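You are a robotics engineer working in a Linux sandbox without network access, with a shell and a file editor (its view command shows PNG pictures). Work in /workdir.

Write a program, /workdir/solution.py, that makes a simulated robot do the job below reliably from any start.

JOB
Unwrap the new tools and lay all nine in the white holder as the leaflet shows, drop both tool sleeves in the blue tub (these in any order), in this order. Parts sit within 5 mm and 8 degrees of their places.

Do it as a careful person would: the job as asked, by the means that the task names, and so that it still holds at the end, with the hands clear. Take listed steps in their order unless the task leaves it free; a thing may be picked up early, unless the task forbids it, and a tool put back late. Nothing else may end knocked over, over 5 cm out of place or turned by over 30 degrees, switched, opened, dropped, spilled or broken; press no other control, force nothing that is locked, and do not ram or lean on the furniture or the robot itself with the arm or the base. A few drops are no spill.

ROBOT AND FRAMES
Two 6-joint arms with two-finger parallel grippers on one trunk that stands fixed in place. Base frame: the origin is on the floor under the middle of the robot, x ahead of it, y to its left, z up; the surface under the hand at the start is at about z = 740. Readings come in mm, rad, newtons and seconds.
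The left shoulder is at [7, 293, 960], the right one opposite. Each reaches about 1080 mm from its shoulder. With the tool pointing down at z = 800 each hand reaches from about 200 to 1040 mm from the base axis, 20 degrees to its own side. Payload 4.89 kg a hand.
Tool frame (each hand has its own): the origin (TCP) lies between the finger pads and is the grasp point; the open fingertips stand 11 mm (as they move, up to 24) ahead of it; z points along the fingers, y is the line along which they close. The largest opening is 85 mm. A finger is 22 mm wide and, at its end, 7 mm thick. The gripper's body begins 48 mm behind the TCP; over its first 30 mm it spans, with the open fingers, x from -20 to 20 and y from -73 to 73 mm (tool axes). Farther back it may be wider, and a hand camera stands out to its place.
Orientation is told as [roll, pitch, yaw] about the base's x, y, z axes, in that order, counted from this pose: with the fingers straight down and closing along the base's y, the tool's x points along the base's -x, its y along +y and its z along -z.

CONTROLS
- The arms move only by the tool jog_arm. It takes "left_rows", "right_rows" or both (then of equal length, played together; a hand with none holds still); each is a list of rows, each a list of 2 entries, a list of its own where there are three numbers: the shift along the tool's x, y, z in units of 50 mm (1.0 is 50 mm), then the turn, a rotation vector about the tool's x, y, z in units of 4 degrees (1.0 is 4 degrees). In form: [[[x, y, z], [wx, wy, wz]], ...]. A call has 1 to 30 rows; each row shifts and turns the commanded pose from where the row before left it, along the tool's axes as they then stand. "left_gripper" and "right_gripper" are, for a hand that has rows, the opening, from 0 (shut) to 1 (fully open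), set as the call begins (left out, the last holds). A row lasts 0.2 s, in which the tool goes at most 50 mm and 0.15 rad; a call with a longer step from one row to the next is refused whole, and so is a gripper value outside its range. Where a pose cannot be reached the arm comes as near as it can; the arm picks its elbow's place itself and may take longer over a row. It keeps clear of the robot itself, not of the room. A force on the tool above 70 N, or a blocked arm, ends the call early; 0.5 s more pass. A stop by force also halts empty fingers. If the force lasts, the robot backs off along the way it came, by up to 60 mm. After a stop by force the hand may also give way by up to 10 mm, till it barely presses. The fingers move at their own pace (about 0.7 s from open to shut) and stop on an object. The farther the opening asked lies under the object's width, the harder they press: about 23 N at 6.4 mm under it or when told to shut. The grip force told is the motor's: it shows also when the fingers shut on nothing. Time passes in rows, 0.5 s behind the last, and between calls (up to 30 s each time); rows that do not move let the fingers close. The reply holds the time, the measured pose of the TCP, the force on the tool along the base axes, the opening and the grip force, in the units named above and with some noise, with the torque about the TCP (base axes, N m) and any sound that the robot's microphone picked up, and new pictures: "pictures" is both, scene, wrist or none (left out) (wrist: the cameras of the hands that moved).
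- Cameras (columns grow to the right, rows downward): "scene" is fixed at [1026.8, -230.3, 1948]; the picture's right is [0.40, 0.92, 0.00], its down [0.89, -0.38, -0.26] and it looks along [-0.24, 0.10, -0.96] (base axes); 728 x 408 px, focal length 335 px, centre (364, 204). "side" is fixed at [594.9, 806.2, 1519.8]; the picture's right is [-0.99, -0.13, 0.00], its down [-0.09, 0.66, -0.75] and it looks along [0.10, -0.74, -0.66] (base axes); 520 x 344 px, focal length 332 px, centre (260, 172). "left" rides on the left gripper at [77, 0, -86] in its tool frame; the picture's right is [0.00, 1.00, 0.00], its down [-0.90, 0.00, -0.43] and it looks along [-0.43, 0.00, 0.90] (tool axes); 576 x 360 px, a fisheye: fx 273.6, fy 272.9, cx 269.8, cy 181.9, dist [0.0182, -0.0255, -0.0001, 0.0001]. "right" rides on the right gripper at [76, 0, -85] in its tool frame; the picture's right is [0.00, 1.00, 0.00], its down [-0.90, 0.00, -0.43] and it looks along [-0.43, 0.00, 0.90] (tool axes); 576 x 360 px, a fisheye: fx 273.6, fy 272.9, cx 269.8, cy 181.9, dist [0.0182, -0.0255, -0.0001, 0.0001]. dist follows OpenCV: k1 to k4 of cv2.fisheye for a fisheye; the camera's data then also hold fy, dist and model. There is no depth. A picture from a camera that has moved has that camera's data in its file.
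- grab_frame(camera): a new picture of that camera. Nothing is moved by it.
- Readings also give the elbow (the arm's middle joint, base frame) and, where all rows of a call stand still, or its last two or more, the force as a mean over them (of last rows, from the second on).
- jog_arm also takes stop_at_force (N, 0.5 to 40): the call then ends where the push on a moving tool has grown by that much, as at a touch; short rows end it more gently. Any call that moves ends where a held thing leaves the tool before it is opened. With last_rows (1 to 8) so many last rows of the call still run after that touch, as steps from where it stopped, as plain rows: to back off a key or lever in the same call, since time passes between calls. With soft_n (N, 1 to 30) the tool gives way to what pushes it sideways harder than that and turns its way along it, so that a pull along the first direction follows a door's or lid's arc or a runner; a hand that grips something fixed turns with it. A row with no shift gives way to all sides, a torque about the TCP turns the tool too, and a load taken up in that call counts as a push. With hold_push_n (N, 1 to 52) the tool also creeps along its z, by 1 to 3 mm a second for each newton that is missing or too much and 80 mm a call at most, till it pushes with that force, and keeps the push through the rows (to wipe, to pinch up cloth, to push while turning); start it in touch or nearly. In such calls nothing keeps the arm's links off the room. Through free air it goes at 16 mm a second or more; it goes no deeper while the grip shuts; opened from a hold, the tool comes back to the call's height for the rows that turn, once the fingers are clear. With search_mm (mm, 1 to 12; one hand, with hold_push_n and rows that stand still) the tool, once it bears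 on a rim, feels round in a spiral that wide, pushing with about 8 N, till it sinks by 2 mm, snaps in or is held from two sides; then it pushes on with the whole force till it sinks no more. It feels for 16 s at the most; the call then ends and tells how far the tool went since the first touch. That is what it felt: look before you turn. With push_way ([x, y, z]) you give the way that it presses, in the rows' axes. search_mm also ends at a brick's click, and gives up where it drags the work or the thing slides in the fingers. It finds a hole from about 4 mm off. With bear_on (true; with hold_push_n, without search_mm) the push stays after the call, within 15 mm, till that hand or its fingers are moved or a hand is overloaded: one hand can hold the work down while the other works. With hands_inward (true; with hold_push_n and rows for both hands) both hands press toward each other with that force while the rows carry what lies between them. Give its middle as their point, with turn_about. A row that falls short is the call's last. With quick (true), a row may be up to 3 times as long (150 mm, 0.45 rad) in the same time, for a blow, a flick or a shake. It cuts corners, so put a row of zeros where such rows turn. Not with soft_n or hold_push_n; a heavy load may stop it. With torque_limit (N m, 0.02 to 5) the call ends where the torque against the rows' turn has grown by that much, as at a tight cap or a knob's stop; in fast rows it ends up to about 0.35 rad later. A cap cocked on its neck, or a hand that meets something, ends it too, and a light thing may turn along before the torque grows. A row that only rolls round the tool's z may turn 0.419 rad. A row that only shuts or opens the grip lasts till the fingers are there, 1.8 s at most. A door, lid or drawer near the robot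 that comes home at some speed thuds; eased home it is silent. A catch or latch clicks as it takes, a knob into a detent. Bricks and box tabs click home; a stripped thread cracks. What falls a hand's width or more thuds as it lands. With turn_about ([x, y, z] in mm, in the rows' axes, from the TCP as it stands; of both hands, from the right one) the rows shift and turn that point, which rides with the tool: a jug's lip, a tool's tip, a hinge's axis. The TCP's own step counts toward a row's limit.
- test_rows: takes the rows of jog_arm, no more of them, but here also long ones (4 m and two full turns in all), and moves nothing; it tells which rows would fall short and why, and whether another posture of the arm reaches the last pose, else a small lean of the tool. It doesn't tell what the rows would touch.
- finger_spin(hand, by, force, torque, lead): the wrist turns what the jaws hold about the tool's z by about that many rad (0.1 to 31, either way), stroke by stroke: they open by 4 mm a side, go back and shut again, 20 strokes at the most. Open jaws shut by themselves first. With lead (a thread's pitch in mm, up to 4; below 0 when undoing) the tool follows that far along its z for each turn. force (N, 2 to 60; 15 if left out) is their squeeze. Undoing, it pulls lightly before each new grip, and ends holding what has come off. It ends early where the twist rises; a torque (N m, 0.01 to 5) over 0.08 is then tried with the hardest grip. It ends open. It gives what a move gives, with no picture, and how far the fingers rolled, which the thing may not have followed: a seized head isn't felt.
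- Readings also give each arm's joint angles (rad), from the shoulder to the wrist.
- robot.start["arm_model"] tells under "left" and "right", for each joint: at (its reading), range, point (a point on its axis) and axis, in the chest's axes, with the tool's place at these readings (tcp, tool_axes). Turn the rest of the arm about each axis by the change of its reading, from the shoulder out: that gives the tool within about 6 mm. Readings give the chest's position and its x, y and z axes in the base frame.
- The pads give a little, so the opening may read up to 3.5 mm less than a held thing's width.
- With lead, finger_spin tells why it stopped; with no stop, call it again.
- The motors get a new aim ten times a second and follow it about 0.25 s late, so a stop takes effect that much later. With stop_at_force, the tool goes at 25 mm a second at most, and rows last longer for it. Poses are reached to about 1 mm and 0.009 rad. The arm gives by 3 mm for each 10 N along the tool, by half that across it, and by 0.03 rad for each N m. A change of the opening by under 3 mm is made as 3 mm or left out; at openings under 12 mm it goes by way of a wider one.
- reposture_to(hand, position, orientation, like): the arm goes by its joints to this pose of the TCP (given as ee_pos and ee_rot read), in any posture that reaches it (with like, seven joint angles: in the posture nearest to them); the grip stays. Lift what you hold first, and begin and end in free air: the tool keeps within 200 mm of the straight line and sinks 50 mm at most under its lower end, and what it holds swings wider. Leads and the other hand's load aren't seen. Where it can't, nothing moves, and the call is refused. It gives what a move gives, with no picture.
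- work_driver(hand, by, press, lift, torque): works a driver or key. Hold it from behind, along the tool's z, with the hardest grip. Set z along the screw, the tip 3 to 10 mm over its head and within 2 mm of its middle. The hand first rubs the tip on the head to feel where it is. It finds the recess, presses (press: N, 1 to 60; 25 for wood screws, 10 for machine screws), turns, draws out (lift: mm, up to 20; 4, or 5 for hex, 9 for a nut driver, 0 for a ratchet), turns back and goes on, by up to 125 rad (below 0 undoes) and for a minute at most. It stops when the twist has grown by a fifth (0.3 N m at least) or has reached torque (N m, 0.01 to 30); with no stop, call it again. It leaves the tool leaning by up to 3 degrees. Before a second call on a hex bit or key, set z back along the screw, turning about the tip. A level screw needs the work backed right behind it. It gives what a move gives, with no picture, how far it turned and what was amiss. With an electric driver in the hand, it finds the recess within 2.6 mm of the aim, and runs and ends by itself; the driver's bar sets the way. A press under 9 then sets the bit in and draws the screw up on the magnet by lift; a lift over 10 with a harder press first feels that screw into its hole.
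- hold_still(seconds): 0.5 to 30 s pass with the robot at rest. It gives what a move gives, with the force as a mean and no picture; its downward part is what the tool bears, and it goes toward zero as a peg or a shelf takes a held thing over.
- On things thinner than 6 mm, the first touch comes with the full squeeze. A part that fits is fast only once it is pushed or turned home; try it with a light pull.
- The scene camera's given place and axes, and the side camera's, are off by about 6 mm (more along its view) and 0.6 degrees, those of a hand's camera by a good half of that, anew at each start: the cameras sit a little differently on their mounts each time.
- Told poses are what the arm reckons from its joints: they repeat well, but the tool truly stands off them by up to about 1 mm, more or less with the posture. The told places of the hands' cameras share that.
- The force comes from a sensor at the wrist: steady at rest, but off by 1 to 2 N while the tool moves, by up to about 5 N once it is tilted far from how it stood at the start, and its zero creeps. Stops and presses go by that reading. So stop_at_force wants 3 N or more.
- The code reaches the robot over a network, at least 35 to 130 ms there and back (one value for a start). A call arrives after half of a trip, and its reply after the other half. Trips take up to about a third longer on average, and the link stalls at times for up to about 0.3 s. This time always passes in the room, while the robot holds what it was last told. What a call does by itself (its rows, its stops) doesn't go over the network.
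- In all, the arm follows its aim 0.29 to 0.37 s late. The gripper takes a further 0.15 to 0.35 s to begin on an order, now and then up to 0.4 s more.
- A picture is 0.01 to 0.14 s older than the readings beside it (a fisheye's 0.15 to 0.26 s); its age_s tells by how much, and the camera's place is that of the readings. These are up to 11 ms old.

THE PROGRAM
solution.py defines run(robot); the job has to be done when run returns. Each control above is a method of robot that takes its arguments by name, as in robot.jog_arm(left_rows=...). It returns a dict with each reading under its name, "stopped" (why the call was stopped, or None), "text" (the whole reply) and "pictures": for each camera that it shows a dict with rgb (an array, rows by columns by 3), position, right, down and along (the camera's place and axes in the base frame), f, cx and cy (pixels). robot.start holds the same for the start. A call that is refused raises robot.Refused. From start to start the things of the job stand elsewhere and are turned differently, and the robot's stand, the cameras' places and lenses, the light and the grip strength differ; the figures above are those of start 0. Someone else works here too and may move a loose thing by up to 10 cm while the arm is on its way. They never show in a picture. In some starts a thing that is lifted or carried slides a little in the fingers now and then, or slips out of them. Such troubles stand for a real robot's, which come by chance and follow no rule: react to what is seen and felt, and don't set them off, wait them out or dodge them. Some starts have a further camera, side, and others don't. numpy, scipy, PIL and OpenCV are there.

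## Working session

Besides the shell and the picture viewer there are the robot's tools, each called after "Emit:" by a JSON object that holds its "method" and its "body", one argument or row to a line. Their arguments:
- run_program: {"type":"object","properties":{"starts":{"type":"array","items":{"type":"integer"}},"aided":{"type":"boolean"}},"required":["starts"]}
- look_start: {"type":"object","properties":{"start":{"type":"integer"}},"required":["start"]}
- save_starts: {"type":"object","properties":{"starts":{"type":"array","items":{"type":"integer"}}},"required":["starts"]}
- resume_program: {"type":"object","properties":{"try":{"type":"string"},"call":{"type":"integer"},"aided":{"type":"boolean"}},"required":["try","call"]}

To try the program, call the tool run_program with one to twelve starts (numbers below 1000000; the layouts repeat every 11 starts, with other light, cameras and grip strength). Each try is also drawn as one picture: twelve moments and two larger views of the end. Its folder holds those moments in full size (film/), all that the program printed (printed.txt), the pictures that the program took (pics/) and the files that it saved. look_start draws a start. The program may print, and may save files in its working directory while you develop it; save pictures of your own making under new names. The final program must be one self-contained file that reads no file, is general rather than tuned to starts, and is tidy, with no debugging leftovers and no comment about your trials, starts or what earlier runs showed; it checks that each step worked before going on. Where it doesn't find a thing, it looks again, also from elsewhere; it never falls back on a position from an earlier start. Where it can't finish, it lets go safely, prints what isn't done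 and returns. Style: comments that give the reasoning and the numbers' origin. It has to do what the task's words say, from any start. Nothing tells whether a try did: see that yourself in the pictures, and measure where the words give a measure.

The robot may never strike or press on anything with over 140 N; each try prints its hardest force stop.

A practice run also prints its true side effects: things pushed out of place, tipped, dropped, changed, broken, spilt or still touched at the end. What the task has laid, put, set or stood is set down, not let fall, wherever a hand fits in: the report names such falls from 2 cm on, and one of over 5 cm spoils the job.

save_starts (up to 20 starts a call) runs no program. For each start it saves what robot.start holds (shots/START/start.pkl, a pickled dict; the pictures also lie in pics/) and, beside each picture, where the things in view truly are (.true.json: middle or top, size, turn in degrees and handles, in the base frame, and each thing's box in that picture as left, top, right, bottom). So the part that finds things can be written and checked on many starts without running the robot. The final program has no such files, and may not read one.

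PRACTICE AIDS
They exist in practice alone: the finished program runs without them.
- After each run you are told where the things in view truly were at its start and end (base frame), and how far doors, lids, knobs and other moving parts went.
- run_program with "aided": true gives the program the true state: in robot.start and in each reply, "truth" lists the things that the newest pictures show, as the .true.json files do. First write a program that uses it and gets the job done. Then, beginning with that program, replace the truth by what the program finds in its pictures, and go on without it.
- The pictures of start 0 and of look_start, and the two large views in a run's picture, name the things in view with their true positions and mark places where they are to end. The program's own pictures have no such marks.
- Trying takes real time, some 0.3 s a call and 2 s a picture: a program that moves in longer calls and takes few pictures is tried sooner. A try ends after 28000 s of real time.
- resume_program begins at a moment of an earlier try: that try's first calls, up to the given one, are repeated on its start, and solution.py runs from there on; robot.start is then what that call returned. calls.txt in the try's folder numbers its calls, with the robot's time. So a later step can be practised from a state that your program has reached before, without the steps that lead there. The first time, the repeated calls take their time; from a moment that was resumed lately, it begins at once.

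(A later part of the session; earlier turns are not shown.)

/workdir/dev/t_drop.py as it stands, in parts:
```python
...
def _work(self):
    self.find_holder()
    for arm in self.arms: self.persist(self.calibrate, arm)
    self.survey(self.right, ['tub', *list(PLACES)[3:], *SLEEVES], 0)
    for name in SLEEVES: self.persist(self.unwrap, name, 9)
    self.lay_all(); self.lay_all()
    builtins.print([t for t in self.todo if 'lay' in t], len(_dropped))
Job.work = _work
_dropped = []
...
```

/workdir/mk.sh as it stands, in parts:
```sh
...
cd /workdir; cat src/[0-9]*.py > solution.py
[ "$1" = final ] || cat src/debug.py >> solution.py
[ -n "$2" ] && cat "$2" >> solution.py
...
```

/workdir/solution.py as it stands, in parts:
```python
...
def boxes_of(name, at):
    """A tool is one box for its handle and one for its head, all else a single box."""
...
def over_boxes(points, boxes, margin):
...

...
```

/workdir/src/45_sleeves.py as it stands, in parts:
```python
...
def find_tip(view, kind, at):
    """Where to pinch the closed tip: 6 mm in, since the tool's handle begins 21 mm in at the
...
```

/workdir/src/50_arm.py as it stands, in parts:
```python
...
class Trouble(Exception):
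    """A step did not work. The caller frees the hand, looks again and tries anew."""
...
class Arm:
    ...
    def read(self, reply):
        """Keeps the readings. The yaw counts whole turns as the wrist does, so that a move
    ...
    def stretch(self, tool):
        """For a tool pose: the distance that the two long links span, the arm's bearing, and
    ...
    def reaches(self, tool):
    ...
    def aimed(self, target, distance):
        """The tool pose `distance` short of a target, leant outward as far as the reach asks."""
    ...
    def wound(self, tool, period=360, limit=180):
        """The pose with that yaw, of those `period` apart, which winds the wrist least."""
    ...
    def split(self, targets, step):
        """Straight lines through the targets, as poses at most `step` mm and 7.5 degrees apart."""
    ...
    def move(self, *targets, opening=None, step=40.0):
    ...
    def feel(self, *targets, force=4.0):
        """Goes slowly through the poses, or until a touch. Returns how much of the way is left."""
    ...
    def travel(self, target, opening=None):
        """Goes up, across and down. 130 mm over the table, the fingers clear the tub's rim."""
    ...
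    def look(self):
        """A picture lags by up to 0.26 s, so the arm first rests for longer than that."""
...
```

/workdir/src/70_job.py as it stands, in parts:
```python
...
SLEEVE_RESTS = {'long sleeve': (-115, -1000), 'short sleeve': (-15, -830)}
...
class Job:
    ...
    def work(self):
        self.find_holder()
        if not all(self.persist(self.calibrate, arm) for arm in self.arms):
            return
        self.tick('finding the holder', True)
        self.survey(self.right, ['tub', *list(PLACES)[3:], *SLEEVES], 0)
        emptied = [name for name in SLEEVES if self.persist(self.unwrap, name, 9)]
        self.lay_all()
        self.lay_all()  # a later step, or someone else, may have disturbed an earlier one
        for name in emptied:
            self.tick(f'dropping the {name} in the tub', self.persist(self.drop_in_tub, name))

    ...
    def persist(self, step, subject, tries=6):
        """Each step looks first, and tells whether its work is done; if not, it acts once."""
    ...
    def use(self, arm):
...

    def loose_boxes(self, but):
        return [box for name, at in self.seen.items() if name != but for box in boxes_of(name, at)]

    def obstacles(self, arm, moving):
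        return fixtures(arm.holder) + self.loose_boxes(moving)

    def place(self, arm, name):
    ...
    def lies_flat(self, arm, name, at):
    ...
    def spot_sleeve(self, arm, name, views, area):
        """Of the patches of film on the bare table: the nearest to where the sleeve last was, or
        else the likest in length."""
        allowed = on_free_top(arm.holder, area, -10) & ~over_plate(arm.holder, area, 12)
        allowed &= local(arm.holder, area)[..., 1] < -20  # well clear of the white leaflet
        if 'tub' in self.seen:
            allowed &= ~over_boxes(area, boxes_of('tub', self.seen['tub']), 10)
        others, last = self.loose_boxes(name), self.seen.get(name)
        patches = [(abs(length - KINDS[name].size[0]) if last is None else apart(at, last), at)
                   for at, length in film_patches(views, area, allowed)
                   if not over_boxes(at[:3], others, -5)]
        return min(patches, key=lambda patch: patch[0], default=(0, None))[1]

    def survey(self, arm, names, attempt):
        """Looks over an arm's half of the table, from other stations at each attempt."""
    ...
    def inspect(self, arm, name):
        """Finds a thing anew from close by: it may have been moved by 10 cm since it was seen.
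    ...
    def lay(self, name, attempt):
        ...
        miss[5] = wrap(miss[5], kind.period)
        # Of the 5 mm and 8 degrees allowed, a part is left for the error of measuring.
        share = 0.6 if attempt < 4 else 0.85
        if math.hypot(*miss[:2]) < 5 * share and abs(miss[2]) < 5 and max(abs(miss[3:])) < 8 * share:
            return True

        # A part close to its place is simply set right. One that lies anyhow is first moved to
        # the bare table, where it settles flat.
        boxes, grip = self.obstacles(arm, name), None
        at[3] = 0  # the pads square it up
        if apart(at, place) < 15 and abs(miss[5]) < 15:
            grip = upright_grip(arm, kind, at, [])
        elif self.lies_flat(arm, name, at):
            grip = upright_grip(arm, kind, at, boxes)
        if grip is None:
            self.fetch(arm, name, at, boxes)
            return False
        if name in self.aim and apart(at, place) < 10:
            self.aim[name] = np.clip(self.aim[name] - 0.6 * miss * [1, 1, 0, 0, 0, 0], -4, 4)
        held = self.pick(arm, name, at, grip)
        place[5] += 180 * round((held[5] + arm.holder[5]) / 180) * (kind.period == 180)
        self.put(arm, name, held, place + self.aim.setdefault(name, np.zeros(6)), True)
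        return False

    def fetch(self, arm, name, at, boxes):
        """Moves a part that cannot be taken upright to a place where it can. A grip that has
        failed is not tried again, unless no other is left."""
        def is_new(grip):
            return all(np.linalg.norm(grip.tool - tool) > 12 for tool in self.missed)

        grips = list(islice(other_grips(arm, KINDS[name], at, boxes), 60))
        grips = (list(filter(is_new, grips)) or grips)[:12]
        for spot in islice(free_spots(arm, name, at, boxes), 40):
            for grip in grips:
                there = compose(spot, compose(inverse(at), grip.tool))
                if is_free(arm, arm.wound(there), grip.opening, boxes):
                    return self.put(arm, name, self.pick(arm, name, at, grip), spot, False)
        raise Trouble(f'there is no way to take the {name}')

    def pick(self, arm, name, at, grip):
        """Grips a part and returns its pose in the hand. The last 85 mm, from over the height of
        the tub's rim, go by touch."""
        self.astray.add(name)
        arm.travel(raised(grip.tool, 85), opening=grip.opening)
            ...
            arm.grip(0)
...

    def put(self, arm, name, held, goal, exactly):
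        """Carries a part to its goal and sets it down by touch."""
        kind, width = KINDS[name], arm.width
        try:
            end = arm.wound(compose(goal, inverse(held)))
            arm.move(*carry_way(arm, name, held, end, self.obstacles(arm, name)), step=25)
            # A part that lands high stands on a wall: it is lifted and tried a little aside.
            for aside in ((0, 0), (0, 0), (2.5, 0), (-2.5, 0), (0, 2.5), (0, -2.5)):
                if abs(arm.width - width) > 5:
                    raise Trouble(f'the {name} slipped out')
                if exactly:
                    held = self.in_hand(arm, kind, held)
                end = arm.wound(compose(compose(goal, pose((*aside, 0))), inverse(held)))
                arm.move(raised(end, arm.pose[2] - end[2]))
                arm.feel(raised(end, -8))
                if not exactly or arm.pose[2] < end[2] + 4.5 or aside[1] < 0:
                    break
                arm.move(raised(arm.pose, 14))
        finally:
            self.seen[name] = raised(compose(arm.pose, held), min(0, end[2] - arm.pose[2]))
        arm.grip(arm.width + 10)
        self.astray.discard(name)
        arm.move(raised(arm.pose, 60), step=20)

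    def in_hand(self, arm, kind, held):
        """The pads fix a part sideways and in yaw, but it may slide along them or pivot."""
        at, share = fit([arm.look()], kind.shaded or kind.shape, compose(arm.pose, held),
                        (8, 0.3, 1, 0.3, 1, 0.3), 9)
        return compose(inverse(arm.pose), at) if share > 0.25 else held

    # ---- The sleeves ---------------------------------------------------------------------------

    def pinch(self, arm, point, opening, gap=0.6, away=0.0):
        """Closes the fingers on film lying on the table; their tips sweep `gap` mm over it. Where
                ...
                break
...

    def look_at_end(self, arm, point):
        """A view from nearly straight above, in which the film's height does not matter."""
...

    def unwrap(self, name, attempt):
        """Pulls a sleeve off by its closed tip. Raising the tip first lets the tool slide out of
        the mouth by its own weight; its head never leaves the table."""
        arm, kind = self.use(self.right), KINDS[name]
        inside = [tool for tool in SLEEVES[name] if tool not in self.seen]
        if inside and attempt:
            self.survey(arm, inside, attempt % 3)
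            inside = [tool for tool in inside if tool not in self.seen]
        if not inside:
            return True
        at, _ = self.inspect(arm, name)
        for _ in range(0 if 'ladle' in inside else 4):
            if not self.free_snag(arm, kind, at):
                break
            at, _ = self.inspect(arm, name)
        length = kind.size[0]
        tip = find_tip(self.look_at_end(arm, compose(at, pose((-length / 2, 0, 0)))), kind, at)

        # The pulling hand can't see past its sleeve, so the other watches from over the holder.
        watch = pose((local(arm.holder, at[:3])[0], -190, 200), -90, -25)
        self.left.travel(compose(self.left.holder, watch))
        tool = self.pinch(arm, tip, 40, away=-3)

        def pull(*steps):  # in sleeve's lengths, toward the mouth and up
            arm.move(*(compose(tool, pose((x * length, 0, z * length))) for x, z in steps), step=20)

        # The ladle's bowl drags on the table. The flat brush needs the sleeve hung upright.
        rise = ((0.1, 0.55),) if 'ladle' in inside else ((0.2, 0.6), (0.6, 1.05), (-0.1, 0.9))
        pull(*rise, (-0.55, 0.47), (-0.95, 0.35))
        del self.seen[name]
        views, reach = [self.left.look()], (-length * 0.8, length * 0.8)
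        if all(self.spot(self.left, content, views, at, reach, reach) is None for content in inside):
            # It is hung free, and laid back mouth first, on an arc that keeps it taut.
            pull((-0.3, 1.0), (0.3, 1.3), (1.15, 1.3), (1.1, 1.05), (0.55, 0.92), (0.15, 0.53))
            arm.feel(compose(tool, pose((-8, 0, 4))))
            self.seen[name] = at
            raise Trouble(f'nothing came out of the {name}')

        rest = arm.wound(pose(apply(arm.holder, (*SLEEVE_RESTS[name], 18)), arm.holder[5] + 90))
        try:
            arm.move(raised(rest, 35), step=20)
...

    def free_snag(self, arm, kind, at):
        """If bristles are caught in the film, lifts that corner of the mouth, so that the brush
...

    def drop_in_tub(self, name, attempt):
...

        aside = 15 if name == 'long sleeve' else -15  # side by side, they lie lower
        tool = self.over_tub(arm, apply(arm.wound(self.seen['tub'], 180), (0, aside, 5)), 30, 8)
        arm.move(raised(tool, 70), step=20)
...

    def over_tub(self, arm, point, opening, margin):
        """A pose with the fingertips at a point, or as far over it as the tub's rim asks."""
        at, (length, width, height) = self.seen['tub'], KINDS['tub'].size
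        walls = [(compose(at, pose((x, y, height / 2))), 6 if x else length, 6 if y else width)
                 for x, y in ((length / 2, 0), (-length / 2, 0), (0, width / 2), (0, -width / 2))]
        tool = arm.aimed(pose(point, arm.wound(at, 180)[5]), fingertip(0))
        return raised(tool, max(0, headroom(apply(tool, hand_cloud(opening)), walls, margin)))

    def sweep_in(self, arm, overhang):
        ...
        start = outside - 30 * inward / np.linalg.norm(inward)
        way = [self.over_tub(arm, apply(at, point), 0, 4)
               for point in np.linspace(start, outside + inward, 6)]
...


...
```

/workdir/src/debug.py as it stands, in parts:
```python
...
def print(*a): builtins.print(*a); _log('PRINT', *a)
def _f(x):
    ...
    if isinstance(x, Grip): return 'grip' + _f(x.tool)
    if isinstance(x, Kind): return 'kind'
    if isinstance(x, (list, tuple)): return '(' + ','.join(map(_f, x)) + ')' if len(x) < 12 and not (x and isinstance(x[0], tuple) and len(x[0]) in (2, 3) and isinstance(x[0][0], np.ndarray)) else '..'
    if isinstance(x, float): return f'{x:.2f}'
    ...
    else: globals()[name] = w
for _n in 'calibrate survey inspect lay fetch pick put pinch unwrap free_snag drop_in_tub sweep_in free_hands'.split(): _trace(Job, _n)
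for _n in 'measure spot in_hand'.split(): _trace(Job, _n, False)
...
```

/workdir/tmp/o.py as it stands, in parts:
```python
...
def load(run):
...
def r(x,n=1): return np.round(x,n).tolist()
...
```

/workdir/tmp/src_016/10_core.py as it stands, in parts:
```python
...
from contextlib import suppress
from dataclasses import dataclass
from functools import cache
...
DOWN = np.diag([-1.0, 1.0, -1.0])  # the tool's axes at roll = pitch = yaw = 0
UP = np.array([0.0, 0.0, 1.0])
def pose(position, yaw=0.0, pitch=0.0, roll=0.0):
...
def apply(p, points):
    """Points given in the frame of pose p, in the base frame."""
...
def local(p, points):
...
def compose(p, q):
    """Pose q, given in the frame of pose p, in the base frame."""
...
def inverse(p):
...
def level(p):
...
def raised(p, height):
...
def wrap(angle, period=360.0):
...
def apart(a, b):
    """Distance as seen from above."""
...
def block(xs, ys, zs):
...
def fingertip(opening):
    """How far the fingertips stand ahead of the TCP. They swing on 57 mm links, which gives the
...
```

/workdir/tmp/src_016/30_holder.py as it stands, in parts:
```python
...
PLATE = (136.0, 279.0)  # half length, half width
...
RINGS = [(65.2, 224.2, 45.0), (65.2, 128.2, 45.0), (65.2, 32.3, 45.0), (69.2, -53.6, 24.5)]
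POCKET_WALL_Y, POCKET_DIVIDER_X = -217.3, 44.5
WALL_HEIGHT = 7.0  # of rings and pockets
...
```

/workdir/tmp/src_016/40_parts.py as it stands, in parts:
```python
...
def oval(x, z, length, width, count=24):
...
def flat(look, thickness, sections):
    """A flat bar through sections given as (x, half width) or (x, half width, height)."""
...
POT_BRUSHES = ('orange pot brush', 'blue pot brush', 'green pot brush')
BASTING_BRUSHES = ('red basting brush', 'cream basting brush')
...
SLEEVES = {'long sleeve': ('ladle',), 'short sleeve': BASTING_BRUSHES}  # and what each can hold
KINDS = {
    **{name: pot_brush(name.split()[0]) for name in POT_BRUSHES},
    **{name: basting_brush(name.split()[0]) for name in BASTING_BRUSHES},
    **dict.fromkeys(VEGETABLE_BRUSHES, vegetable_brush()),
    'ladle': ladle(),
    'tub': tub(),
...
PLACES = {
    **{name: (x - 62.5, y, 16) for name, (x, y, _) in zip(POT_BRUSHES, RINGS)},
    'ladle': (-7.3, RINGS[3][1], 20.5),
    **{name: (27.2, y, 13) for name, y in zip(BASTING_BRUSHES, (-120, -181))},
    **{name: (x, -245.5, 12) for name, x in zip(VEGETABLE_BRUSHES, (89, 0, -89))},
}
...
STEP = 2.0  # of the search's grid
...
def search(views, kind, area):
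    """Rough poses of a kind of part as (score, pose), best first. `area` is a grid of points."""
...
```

View /workdir/tmp/a.png

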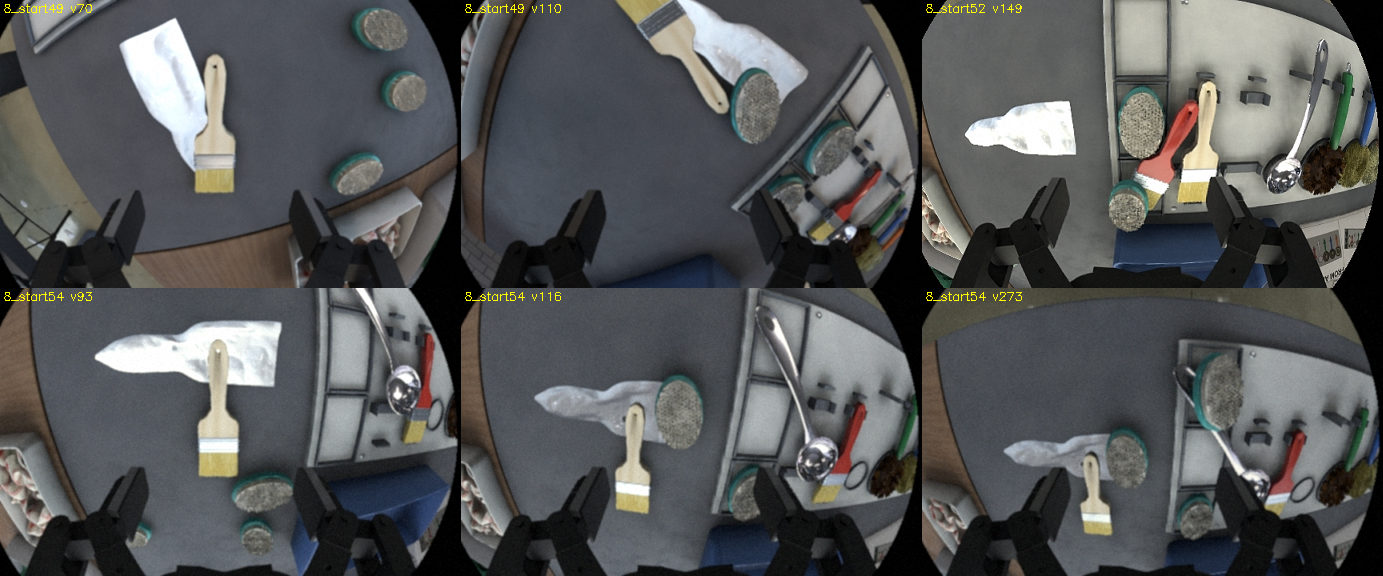

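```bash
cd /workdir && cp -r src tmp/src_018 && cat > src/60_plan.py <<'EOF'


# ----------------------------------------------------------------------------------------------
# Planning grips and ways
# ----------------------------------------------------------------------------------------------

class Relief:
    """The heights of obstacles, given as convex pieces, on a grid over both tables."""
    CORNER, CELLS = (200, -1300), (600, 1100)

    def __init__(self, pieces):
        self.heights, self.grown = np.zeros(self.CELLS, np.float32), {}
        for corners in sorted(pieces, key=lambda corners: corners[:, 2].max()):
            hull = cv2.convexHull(np.stack(self.cells(corners)[::-1], 1))
            cv2.fillConvexPoly(self.heights, hull, float(corners[:, 2].max()))

    def cells(self, points):
        cells = np.clip((points[..., :2] - self.CORNER) / STEP + 0.5, 1, self.CELLS) - 1
        return tuple(np.moveaxis(cells.astype(np.int32), -1, 0))

    def under(self, points, margin):
        """The greatest height within `margin` of each point; 0 where nothing stands."""
        if margin not in self.grown:
            disc = cv2.getStructuringElement(cv2.MORPH_ELLIPSE, (2 * round(margin / STEP) + 1,) * 2)
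            self.grown[margin] = cv2.dilate(self.heights, disc)
        return self.grown[margin][self.cells(points)]

    def headroom(self, points, margin):
        """How far a cloud of points (or each of several) must rise to clear all by a margin."""
        return np.maximum(self.under(points, margin) + margin - points[..., 2], 0).max(-1)


def pieces_of(name, at):
    """A tool by its shape; the tub and a sleeve as a plain box."""
    kind = KINDS[name]
    if name not in PLACES:
        return [apply(at, block(*np.outer(kind.size, (-0.5, 0.5))))]
    return [apply(at, corners) for _, corners in kind.shaded or kind.shape]


def fixtures(holder):
    """What stands fixed at the holder: boxes by their ranges of x and y and a height, and rings."""
    boxes = [((-136, 136), (-279, 279), 0),  # the plate
             ((250, 450), (25, 485), 25), ((282, 482), (25, 485), 260)]  # leaflet, leaning back
    boxes += [((-134, 134), (y - 2, y + 2), WALL_HEIGHT) for y in (POCKET_WALL_Y, -273.5)]
    boxes += [((side * x - 3, side * x + 3), (-273.5, POCKET_WALL_Y), WALL_HEIGHT)
              for x in (POCKET_DIVIDER_X, 132) for side in (-1, 1)]
    # Cradles and end stops, by their range of x, half width and height.
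    for names, fittings in ((POT_BRUSHES, [((-65, -52), 17, 22)]), (['ladle'], [((-67, -61), 17, 42)]),
                            (BASTING_BRUSHES, [((-36, -23), 15, 15), ((54, 67), 27, 15),
                                               ((-55, -50), 11, 17), ((104, 109), 11, 17)])):
        boxes += [(xs, np.add(PLACES[name][1], (-half, half)), height)
                  for name in names for xs, half, height in fittings]
    rings = [oval(x, WALL_HEIGHT, radius, radius) + (0, y, 0) for x, y, radius in RINGS]
    pieces = [block(xs, ys, [height]) for xs, ys, height in boxes]
    pieces += [ring[[i - 1, i]] for ring in rings for i in range(len(ring))]
    return [apply(holder, corners) for corners in pieces]


def on_free_top(holder, points, margin=0.0):
    """Which points lie over the work table, or over the side table short of the bin on it, and
    not over the leaflet. The edges were measured from the holder, which is screwed to the table."""
    x, y, _ = np.moveaxis(local(holder, points), -1, 0)
    table = (x < 600 - margin) & (abs(y) < 610 - margin)
    side_table = (x < 70 - margin) & (-1150 < y) & (y < -615 - margin)
    leaflet = (x > 250 - margin) & (abs(y - 255) < 230 + margin)
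    return (x > margin - 180) & (table | side_table) & ~leaflet


def over_plate(holder, points, margin=0.0):
    return (abs(local(holder, points)[..., :2]) < np.add(PLATE, margin)).all(-1)


def cloud(pieces):
    """Points all over convex pieces: their corners, and points on the lines between them."""
    share = np.linspace(0, 0.5, 4)[:, None, None, None]
    points = np.vstack([(c * share + c[:, None] * (1 - share)).reshape(-1, 3) for c in pieces])
    return points[np.unique((points / 4).round(), axis=0, return_index=True)[1]]


@cache
def hand_cloud(*openings):
    """The gripper at one or more openings, with camera and wrist, in the frame of a tool pose."""
    camera, wrist = block((55, 102), (-24, 24), (-115, -68)), block(*[(-45, 45)] * 2, (-260, -100))
    return cloud(sum(map(gripper_blocks, openings), [camera, wrist])) @ DOWN


@cache
def part_cloud(name):
    pieces = pieces_of(name, pose((0, 0, 0)))
    return cloud([corners[::1 + len(corners) // 25] for corners in pieces])


@dataclass
class Grip:
    tool: np.ndarray  # the tool's pose as the fingers close
    width: float
    opening: float
    shortfall: float  # how much higher than meant the table keeps the hand

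    def hindrance(self, arm, relief, margin):
        """By how many mm the hand fails to fit in there; endless if the arm can't rise from it."""
        if not (arm.reaches(self.tool) and arm.reaches(raised(self.tool, 50))):
            return math.inf
        return relief.headroom(apply(self.tool, hand_cloud(self.opening, self.width)), margin)


def grip_at(arm, kind, at, turn=0, pitch=0, roll=0, along=0, rise=0):
    """A grip with the hand turned from the part's direction, leant, and shifted along it and up.
    At a turn of 90 degrees it spans the part's length. The fingertips stay 1.2 mm off the table."""
    width, opening = (kind.width, kind.opening) if turn % 180 == 0 else (kind.size[0] - 1.5, 85)
    tips = apply(at, (kind.grip[0] + along, 0, 0)) + (kind.grip[1] + rise) * UP
    tool = arm.wound(pose(tips, at[5] + turn, pitch, roll))
    tool = compose(tool, pose(fingertip(width) * UP))
    shortfall = max(0, arm.table + 1.2 - apply(tool, hand_cloud(opening, width))[:, 2].min())
    return Grip(raised(tool, shortfall), width, opening, shortfall)


def upright_grip(arm, kind, at, relief, margin=4):
    """The grip for laying a part in the holder: straight down, the camera over the handle."""
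    grips = [grip_at(arm, kind, at, turn) for turn in range(0, 360, kind.period)]
    grips = [grip for grip in grips if not grip.hindrance(arm, relief, margin)]
    return min(grips, key=lambda grip: abs(grip.tool[5]), default=None)


def other_grips(arm, kind, at, relief):
    """Grips for a part that is out of reach, cramped or awkwardly turned, the best first. Pitch
    leaves the pads flat on the part and so counts for less than roll. A grip that may not quite
    fit in counts for much more, but is worth a try, since the hand goes in by touch."""
    short = kind.size[0] < 80
    turns, shifts = ((0, 180, 90, 270), [0]) if short else ((0, 180), (0, -12, -24, -36, -48))
    rated = []
    for choice in product(turns, range(-64, 65, 8), range(-15, 16, 5), shifts, (0, 4)):
        turn, pitch, roll, along, rise = choice
        grip = grip_at(arm, kind, at, *choice)
        cost = (abs(pitch) + 3 * abs(roll) + turn % 180 / 3 + abs(wrap(at[5] + turn)) / 20
                - along / 2 + 3 * rise + 6 * grip.shortfall + 10 * grip.hindrance(arm, relief, 3))
        if cost < math.inf:
            rated.append((cost, grip))
    return [grip for _, grip in sorted(rated, key=lambda pair: pair[0])]


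def free_spots(arm, name, at, relief):
    """Places on the table near a part, from which it could be taken upright, the nearest first."""
    kind, steps = KINDS[name], range(-360, 361, 40)
    choices = product(steps, steps, (0, -45, 45))
    for x, y, turn in sorted(choices, key=lambda c: math.hypot(*c)):
        spot = pose((at[0] + x, at[1] + y, arm.table + kind.rest[0]), at[5] + turn, kind.rest[1])
        points = apply(spot, part_cloud(name))
        if on_free_top(arm.holder, points, 25).all() and not relief.under(points, 20).any():
            grip = upright_grip(arm, kind, spot, relief, 14)
            if grip and arm.stretch(grip.tool)[0] < arm.SPAN - 30:
                yield spot


def carry_way(arm, name, held, end, relief):
    """Tool poses that carry a part to over the pose `end`. A part may slip out at any time, so it
    is kept low: 25 mm over the table, and higher only over higher things. Of a straight way and
    two round a corner, the lowest within reach is taken."""
    points = np.vstack([apply(held, part_cloud(name)), hand_cloud(round(arm.width))])
    start, ways = arm.pose, []
    for share in ((0.5, 0.5), (0, 1), (1, 0)):
        corner = start + (end - start) * np.r_[share, [0.5] * 4]
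        way = np.vstack([np.linspace(a, b, 2 + int(max(apart(a, b) / 18, abs(a - b)[3:].max() / 6)))
                         [:-1] for a, b in ((start, corner), (corner, end))] + [end])
        clouds = np.array([apply(tool, points) for tool in way])
        heights = way[:, 2] + np.maximum(relief.headroom(clouds, 10),
                                         arm.table + 25 - clouds[..., 2].min(1))
        way[:, 2] = maximum_filter1d(heights, 5)  # up early and down late: the arm cuts corners
        ways.append(way)
    return min(ways, key=lambda way: (not all(map(arm.reaches, way)),
                                      way[:, 2].max() + 0.5 * len(way)))
EOF
python3 - <<'EOF'
def sub(path, old, new):
    s=open(path).read(); assert s.count(old)==1, (path, old, s.count(old))
    open(path,'w').write(s.replace(old,new))
J='src/70_job.py'
sub(J,'''    def loose_boxes(self, but):
        return [box for name, at in self.seen.items() if name != but for box in boxes_of(name, at)]

    def obstacles(self, arm, moving):
        return fixtures(arm.holder) + self.loose_boxes(moving)
''','''    def obstacles(self, arm, but):
        return Relief(sum((pieces_of(name, at) for name, at in self.seen.items() if name != but),
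                          fixtures(arm.holder)))
''')
sub(J,'''            allowed &= ~over_boxes(area, boxes_of('tub', self.seen['tub']), 10)
        others, last = self.loose_boxes(name), self.seen.get(name)
''','''            allowed &= Relief(pieces_of('tub', self.seen['tub'])).under(area, 10) == 0
        others, last = self.obstacles(arm, name), self.seen.get(name)
''')
sub(J,"if not over_boxes(at[:3], others, -5)]","if not others.under(at, 0)]")
sub(J,'''        boxes, grip = self.obstacles(arm, name), None
        at[3] = 0  # the pads square it up
        if apart(at, place) < 15 and abs(miss[5]) < 15:
            grip = upright_grip(arm, kind, at, [])
        elif self.lies_flat(arm, name, at):
            grip = upright_grip(arm, kind, at, boxes)
        if grip is None:
            self.fetch(arm, name, at, boxes)
''','''        relief, grip = self.obstacles(arm, name), None
        at[3] = 0  # the pads square it up
        if apart(at, place) < 10 and miss[2] < 6 and abs(miss[5]) < 10 and name not in self.astray:
            grip = upright_grip(arm, kind, at, Relief([]))
        elif self.lies_flat(arm, name, at):
            grip = upright_grip(arm, kind, at, relief)
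        if grip is None:
            self.fetch(arm, name, at, relief)
''')
s=open(J).read()
i=s.index("    def fetch(self"); j=s.index("    def pick(self")
s=s[:i]+'''    def fetch(self, arm, name, at, relief):
        """Moves a part that cannot be taken upright to a place where it can. A grip that has
        failed is not tried again."""
        grips = [grip for grip in other_grips(arm, KINDS[name], at, relief)
                 if all(np.linalg.norm(grip.tool - tool) > 10 for tool in self.missed)]
        spots = list(islice(free_spots(arm, name, at, relief), 40))
        for grip, spot in product(grips[:30], spots):
            there = arm.wound(compose(spot, compose(inverse(at), grip.tool)))
            if not replace(grip, tool=there).hindrance(arm, relief, 4):
                return self.put(arm, name, self.pick(arm, name, at, grip), spot, False)
        raise Trouble(f'there is no way to take the {name}')

'''+s[j:]
i=s.index("    def put(self"); j=s.index("    def in_hand(self")
s=s[:i]+'''    def put(self, arm, name, held, goal, exactly):
        """Carries a part to its goal and sets it down by touch. One that lands high in the holder
        stands on a wall, and is tried again a little aside. A pot brush that lands high on the
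        table stands on the edge of its head, and is leant over so that it sinks flat."""
        kind, width = KINDS[name], arm.width
        if exactly:
            sides = (0, 0), (0, 0), (2.5, 0), (-2.5, 0), (0, 2.5), (0, -2.5)
            too_high, goals = 4.5, [compose(goal, pose((*side, 0))) for side in sides]
        else:
            too_high, goals = 15, [goal] + [goal + (0, 0, 0, 35, 0, 0)] * (name in POT_BRUSHES)
        end = arm.wound(compose(goal, inverse(held)))
        try:
            arm.move(*carry_way(arm, name, held, end, self.obstacles(arm, name)), step=25)
            for tried, goal in enumerate(goals):
                if tried:
                    arm.move(raised(arm.pose, 14))
                if abs(arm.width - width) > 5:
                    raise Trouble(f'the {name} slipped out')
                if exactly:
                    held = self.in_hand(arm, kind, held)
                end = arm.wound(compose(goal, inverse(held)))
                arm.move(raised(end, arm.pose[2] - end[2]))
                arm.feel(raised(end, -8))
                if arm.pose[2] < end[2] + too_high:
                    break
        finally:
            self.seen[name] = raised(compose(arm.pose, held), min(0, end[2] - arm.pose[2]))
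        arm.grip(arm.width + 10)
        self.astray.discard(name)
        arm.move(raised(arm.pose, 60), step=20)

'''+s[j:]
i=s.index("    def unwrap(self"); j=s.index("    def free_snag(self")
s=s[:i]+'''    def unwrap(self, name, attempt):
        """Takes a sleeve by its closed tip, pulls it off its tool if it holds one, and lays it on
        the side table, where no part is carried over it."""
        arm, kind = self.use(self.right), KINDS[name]
        length = kind.size[0]
        if self.wrapped(name) and attempt:
            self.survey(arm, self.wrapped(name), attempt % 3)
        at, _ = self.inspect(arm, name)
        if not self.wrapped(name) and (attempt > 5 or local(arm.holder, at[:3])[1] < -640):
            return True
        for _ in range(4 if name == 'short sleeve' and self.wrapped(name) else 0):
            if not self.free_snag(arm, kind, at):
                break
            at, _ = self.inspect(arm, name)
        tip = find_tip(self.look_at_end(arm, compose(at, pose((-length / 2, 0, 0)))), kind, at)
        if self.wrapped(name):
            self.pull_off(arm, name, at, tip)
        else:
            arm.move(raised(self.pinch(arm, tip, 40), 50), step=20)

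        rest = arm.wound(pose(apply(arm.holder, (*SLEEVE_RESTS[name], 18)), arm.holder[5] + 90))
        try:
            arm.move(raised(rest, 35), step=20)
            arm.feel(rest)
        finally:
            self.seen[name] = compose(pose((*arm.pose[:2], arm.table), arm.pose[5]),
                                      pose((length / 2, 0, kind.rest[0])))
        arm.grip(30)
        arm.move(raised(rest, 80))
        return False

    def pull_off(self, arm, name, at, tip):
        """Raising the tip lets the tool slide out of the mouth by its own weight, while its head
        stays on the table. The flat brush needs the sleeve hung upright; the ladle does not."""
        length = KINDS[name].size[0]
        # The pulling hand can't see past its sleeve, so the other watches from over the holder.
        watch = pose((local(arm.holder, at[:3])[0], -190, 200), -90, -25)
        self.left.travel(compose(self.left.holder, watch))
        tool = self.pinch(arm, tip, 40, away=-3)

        def pull(*steps):  # in sleeve's lengths, toward the mouth and up
            arm.move(*(compose(tool, pose((x * length, 0, z * length))) for x, z in steps), step=20)

        rise = [(0.1, 0.55)] if name == 'long sleeve' else [(0.2, 0.6), (0.6, 1.05), (-0.1, 0.9)]
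        pull(*rise, (-0.55, 0.47), (-0.95, 0.35))
        del self.seen[name]
        views, reach = [self.left.look()], (-length * 0.8, length * 0.8)
        if all(self.spot(self.left, content, views, at, reach, reach) is None
               for content in self.wrapped(name)):
            # It is hung free, and laid back mouth first, on an arc that keeps it taut.
            pull((-0.3, 1.0), (0.3, 1.3), (1.15, 1.3), (1.1, 1.05), (0.55, 0.92), (0.15, 0.53))
            arm.feel(compose(tool, pose((-8, 0, 4))))
            self.seen[name] = at
            raise Trouble(f'nothing came out of the {name}')

'''+s[j:]
s=s.replace('''    def pinch(self, arm''','''    def wrapped(self, name):
        """The tools that may be in a sleeve, since they have not been seen outside it."""
        return [tool for tool in SLEEVES[name] if tool not in self.seen]

    def pinch(self, arm''')
open(J,'w').write(s)
sub(J,'''        emptied = [name for name in SLEEVES if self.persist(self.unwrap, name, 9)]
''','''        for name in SLEEVES:
            self.persist(self.unwrap, name, 10)
        emptied = [name for name in SLEEVES if not self.wrapped(name)]
''')
sub(J,'''        walls = [(compose(at, pose((x, y, height / 2))), 6 if x else length, 6 if y else width)
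                 for x, y in ((length / 2, 0), (-length / 2, 0), (0, width / 2), (0, -width / 2))]
        tool = arm.aimed(pose(point, arm.wound(at, 180)[5]), fingertip(0))
        return raised(tool, max(0, headroom(apply(tool, hand_cloud(opening)), walls, margin)))
''','''        corners = apply(at, block((-length / 2, length / 2), (-width / 2, width / 2), [height / 2]))
        rim = Relief([corners[list(side)] for side in ((0, 1), (1, 3), (3, 2), (2, 0))])
        tool = arm.aimed(pose(point, arm.wound(at, 180)[5]), fingertip(0))
        return raised(tool, rim.headroom(apply(tool, hand_cloud(opening)), margin))
''')
sub(J,"(0, aside, 5)), 30, 8)","(0, aside, 5)), 30, 10)")
sub(J,"self.over_tub(arm, apply(at, point), 0, 4)","self.over_tub(arm, apply(at, point), 0, 5)")
sub('src/10_core.py',"from dataclasses import dataclass","from dataclasses import dataclass, replace")
sub('src/debug.py',"    if isinstance(x, Kind): return 'kind'\n","    if isinstance(x, (Kind, Relief)): return '.'\n")
sub('src/debug.py',"pinch unwrap free_snag","pinch unwrap pull_off free_snag")
EOF
./mk.sh; cat > tmp/t_plan.py <<'EOF'
exec(open('/workdir/tmp/o.py').read())
import time,re,types
start=pickle.load(open('/workdir/shots/0/start.pkl','rb'))
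class R: pass
R.start=start
J=Job(R)
def plan(d,name,at):
    arm=J.left if d['hand']=='left' else J.right; arm.holder=d['H']; arm.pose=d['tool']; J.seen={k:v for k,v in d['seen'].items() if k not in SLEEVES}; J.missed=[]
    t=time.time(); relief=J.obstacles(arm,name); res={}
    J.pick=lambda arm,name,at,grip: res.update(grip=grip); J.put=lambda arm,name,held,spot,e: res.update(spot=spot)
    at[3]=0; up=upright_grip(arm,KINDS[name],at,relief)
    try: J.fetch(arm,name,at,relief)
    except Trouble as e: return str(e)
    g=res['grip']; return f"up={up is not None} along={local(level(at),apply(g.tool,(0,0,-fingertip(g.width))))[[0,2]].round()} rpy={r(g.tool[3:]-[0,0,at[5]],0)} short={g.shortfall:.0f} hind={g.hindrance(arm,relief,3):.0f} spot={r((res['spot']-at)[[0,1,5]],0)} {time.time()-t:.1f}s"
for run in [r_.split('/')[-1] for p in sys.argv[1].split(',') for r_ in sorted(glob.glob(f'/workdir/runs/{p}*'))]:
    D=load(run); done=[]; n=None
    for l in open(f'/workdir/runs/{run}/log.txt'):
        m=re.search(r'view v(\d+)',l)
        if m: n=int(m[1])
        m=re.search(r'> fetch \w+ (.*?) (\[.*?\])',l)
        if m and m[1] not in done:
            done.append(m[1]); print(run[9:],m[1][:5],r(eval(m[2]),0),plan(D[n],m[1],np.array(eval(m[2]))))
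EOF
python3 tmp/t_plan.py 018_start46,018_start48,018_start52,018_start54 | sed 's/\.0//g; s/, /,/g'
```

```text
1601 solution.py
46 orang [746,367,761,0,-1,42] up=False along=[ 0. -7.] rpy=[0,0,-0] short=0 hind=6 spot=[120,120,45] 0.9s
46 blue  [664,329,784,0,9,54] up=False along=[-12.  -5.] rpy=[0,0,0] short=0 hind=0 spot=[-40,160,45] 0.9s
46 green [744,156,767,0,-5,331] up=False along=[-48. -11.] rpy=[15,24,-360] short=0 hind=9 spot=[0,280,45] 0.9s
46 ladle [659,-50,763,0,-7,7] there is no way to take the ladle
46 red b [875,-274,748,0,0,77] up=True along=[-18.  -4.] rpy=[0,0,0] short=0 hind=0 spot=[0,-40,0] 0.8s
46 cream [719,-270,748,0,2,92] up=True along=[-18.  -4.] rpy=[0,0,-180] short=0 hind=0 spot=[0,-40,0] 0.8s
46 veget [784,-230,750,0,-1,-6] up=False along=[0. 0.] rpy=[10,0,0] short=0 hind=0 spot=[-40,-40,0] 0.3s
46 veget [706,-222,749,0,-1,5] up=False along=[ 0. -4.] rpy=[0,0,-90] short=0 hind=0 spot=[0,-40,0] 0.3s
46 veget [1008,-241,751,0,0,126] up=False along=[ 0. -4.] rpy=[10,-8,-180] short=0 hind=0 spot=[-80,-40,0] 0.4s
48 orang [629,329,771,0,-2,12] up=False along=[  0. -11.] rpy=[0,0,0] short=0 hind=0 spot=[80,160,45] 0.7s
48 ladle [563,-70,757,0,-14,26] up=False along=[-47. -12.] rpy=[0,0,0] short=0 hind=7 spot=[-40,-240,45] 0.7s
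48 red b [656,-90,767,0,-6,30] up=False along=[-30.  -8.] rpy=[0,0,-0] short=0 hind=0 spot=[200,80,-45] 0.7s
48 cream [644,-144,766,0,-6,18] up=False along=[-18.  -6.] rpy=[0,0,-0] short=0 hind=0 spot=[0,-120,0] 0.7s
48 veget [694,-398,750,0,-0,143] up=True along=[ 0. -4.] rpy=[0,0,-180] short=0 hind=0 spot=[0,0,0] 0.3s
48 veget [929,-279,751,0,-0,166] up=False along=[ 0. -3.] rpy=[10,0,-180] short=0 hind=0 spot=[0,-40,0] 0.3s
48 veget [513,-321,750,0,0,34] up=True along=[ 0. -4.] rpy=[0,0,0] short=0 hind=0 spot=[0,0,0] 0.3s
52 green [684,356,757,0,-2,85] up=True along=[  0. -11.] rpy=[0,0,-0] short=0 hind=0 spot=[0,40,0] 0.7s
52 ladle [601,-280,755,0,-18,51] up=False along=[0. 0.] rpy=[0,0,0] short=0 hind=4 spot=[0,-120,0] 0.8s
52 red b [689,-263,763,0,1,13] up=False along=[-18.  -4.] rpy=[0,0,0] short=0 hind=0 spot=[-80,-120,0] 0.7s
52 veget [763,-325,750,0,-0,149] up=False along=[0. 1.] rpy=[10,0,-90] short=0 hind=0 spot=[80,-80,0] 0.3s
52 veget [666,-370,752,0,1,0] up=True along=[ 0. -4.] rpy=[0,0,-0] short=0 hind=0 spot=[0,0,0] 0.3s
52 veget [560,-519,750,0,-0,24] up=True along=[ 0. -4.] rpy=[0,0,-0] short=0 hind=0 spot=[0,0,0] 0.3s
54 orang [713,382,762,0,-1,36] up=False along=[ 0. -7.] rpy=[-5,0,-0] short=0 hind=1 spot=[80,120,45] 0.8s
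54 blue  [648,241,772,0,-8,358] up=True along=[  0. -11.] rpy=[0,0,-360] short=0 hind=0 spot=[-80,240,-45] 0.7s
54 green [680,397,769,0,6,64] up=True along=[  0. -11.] rpy=[0,0,0] short=0 hind=0 spot=[0,40,-45] 0.7s
54 ladle [609,-68,756,0,-14,11] up=False along=[-35.  -9.] rpy=[0,0,0] short=0 hind=4 spot=[0,-240,-45] 0.7s
54 red b [676,-11,769,0,1,24] up=False along=[-66.   0.] rpy=[0,0,-0] short=0 hind=0 spot=[0,-240,-45] 0.6s
54 cream [721,-296,747,0,0,357] up=True along=[-18.  -4.] rpy=[0,0,-360] short=0 hind=0 spot=[-40,0,0] 0.6s
54 veget [913,-248,751,0,0,16] up=False along=[ 0. -3.] rpy=[0,0,-90] short=0 hind=0 spot=[0,-40,0] 0.4s
```

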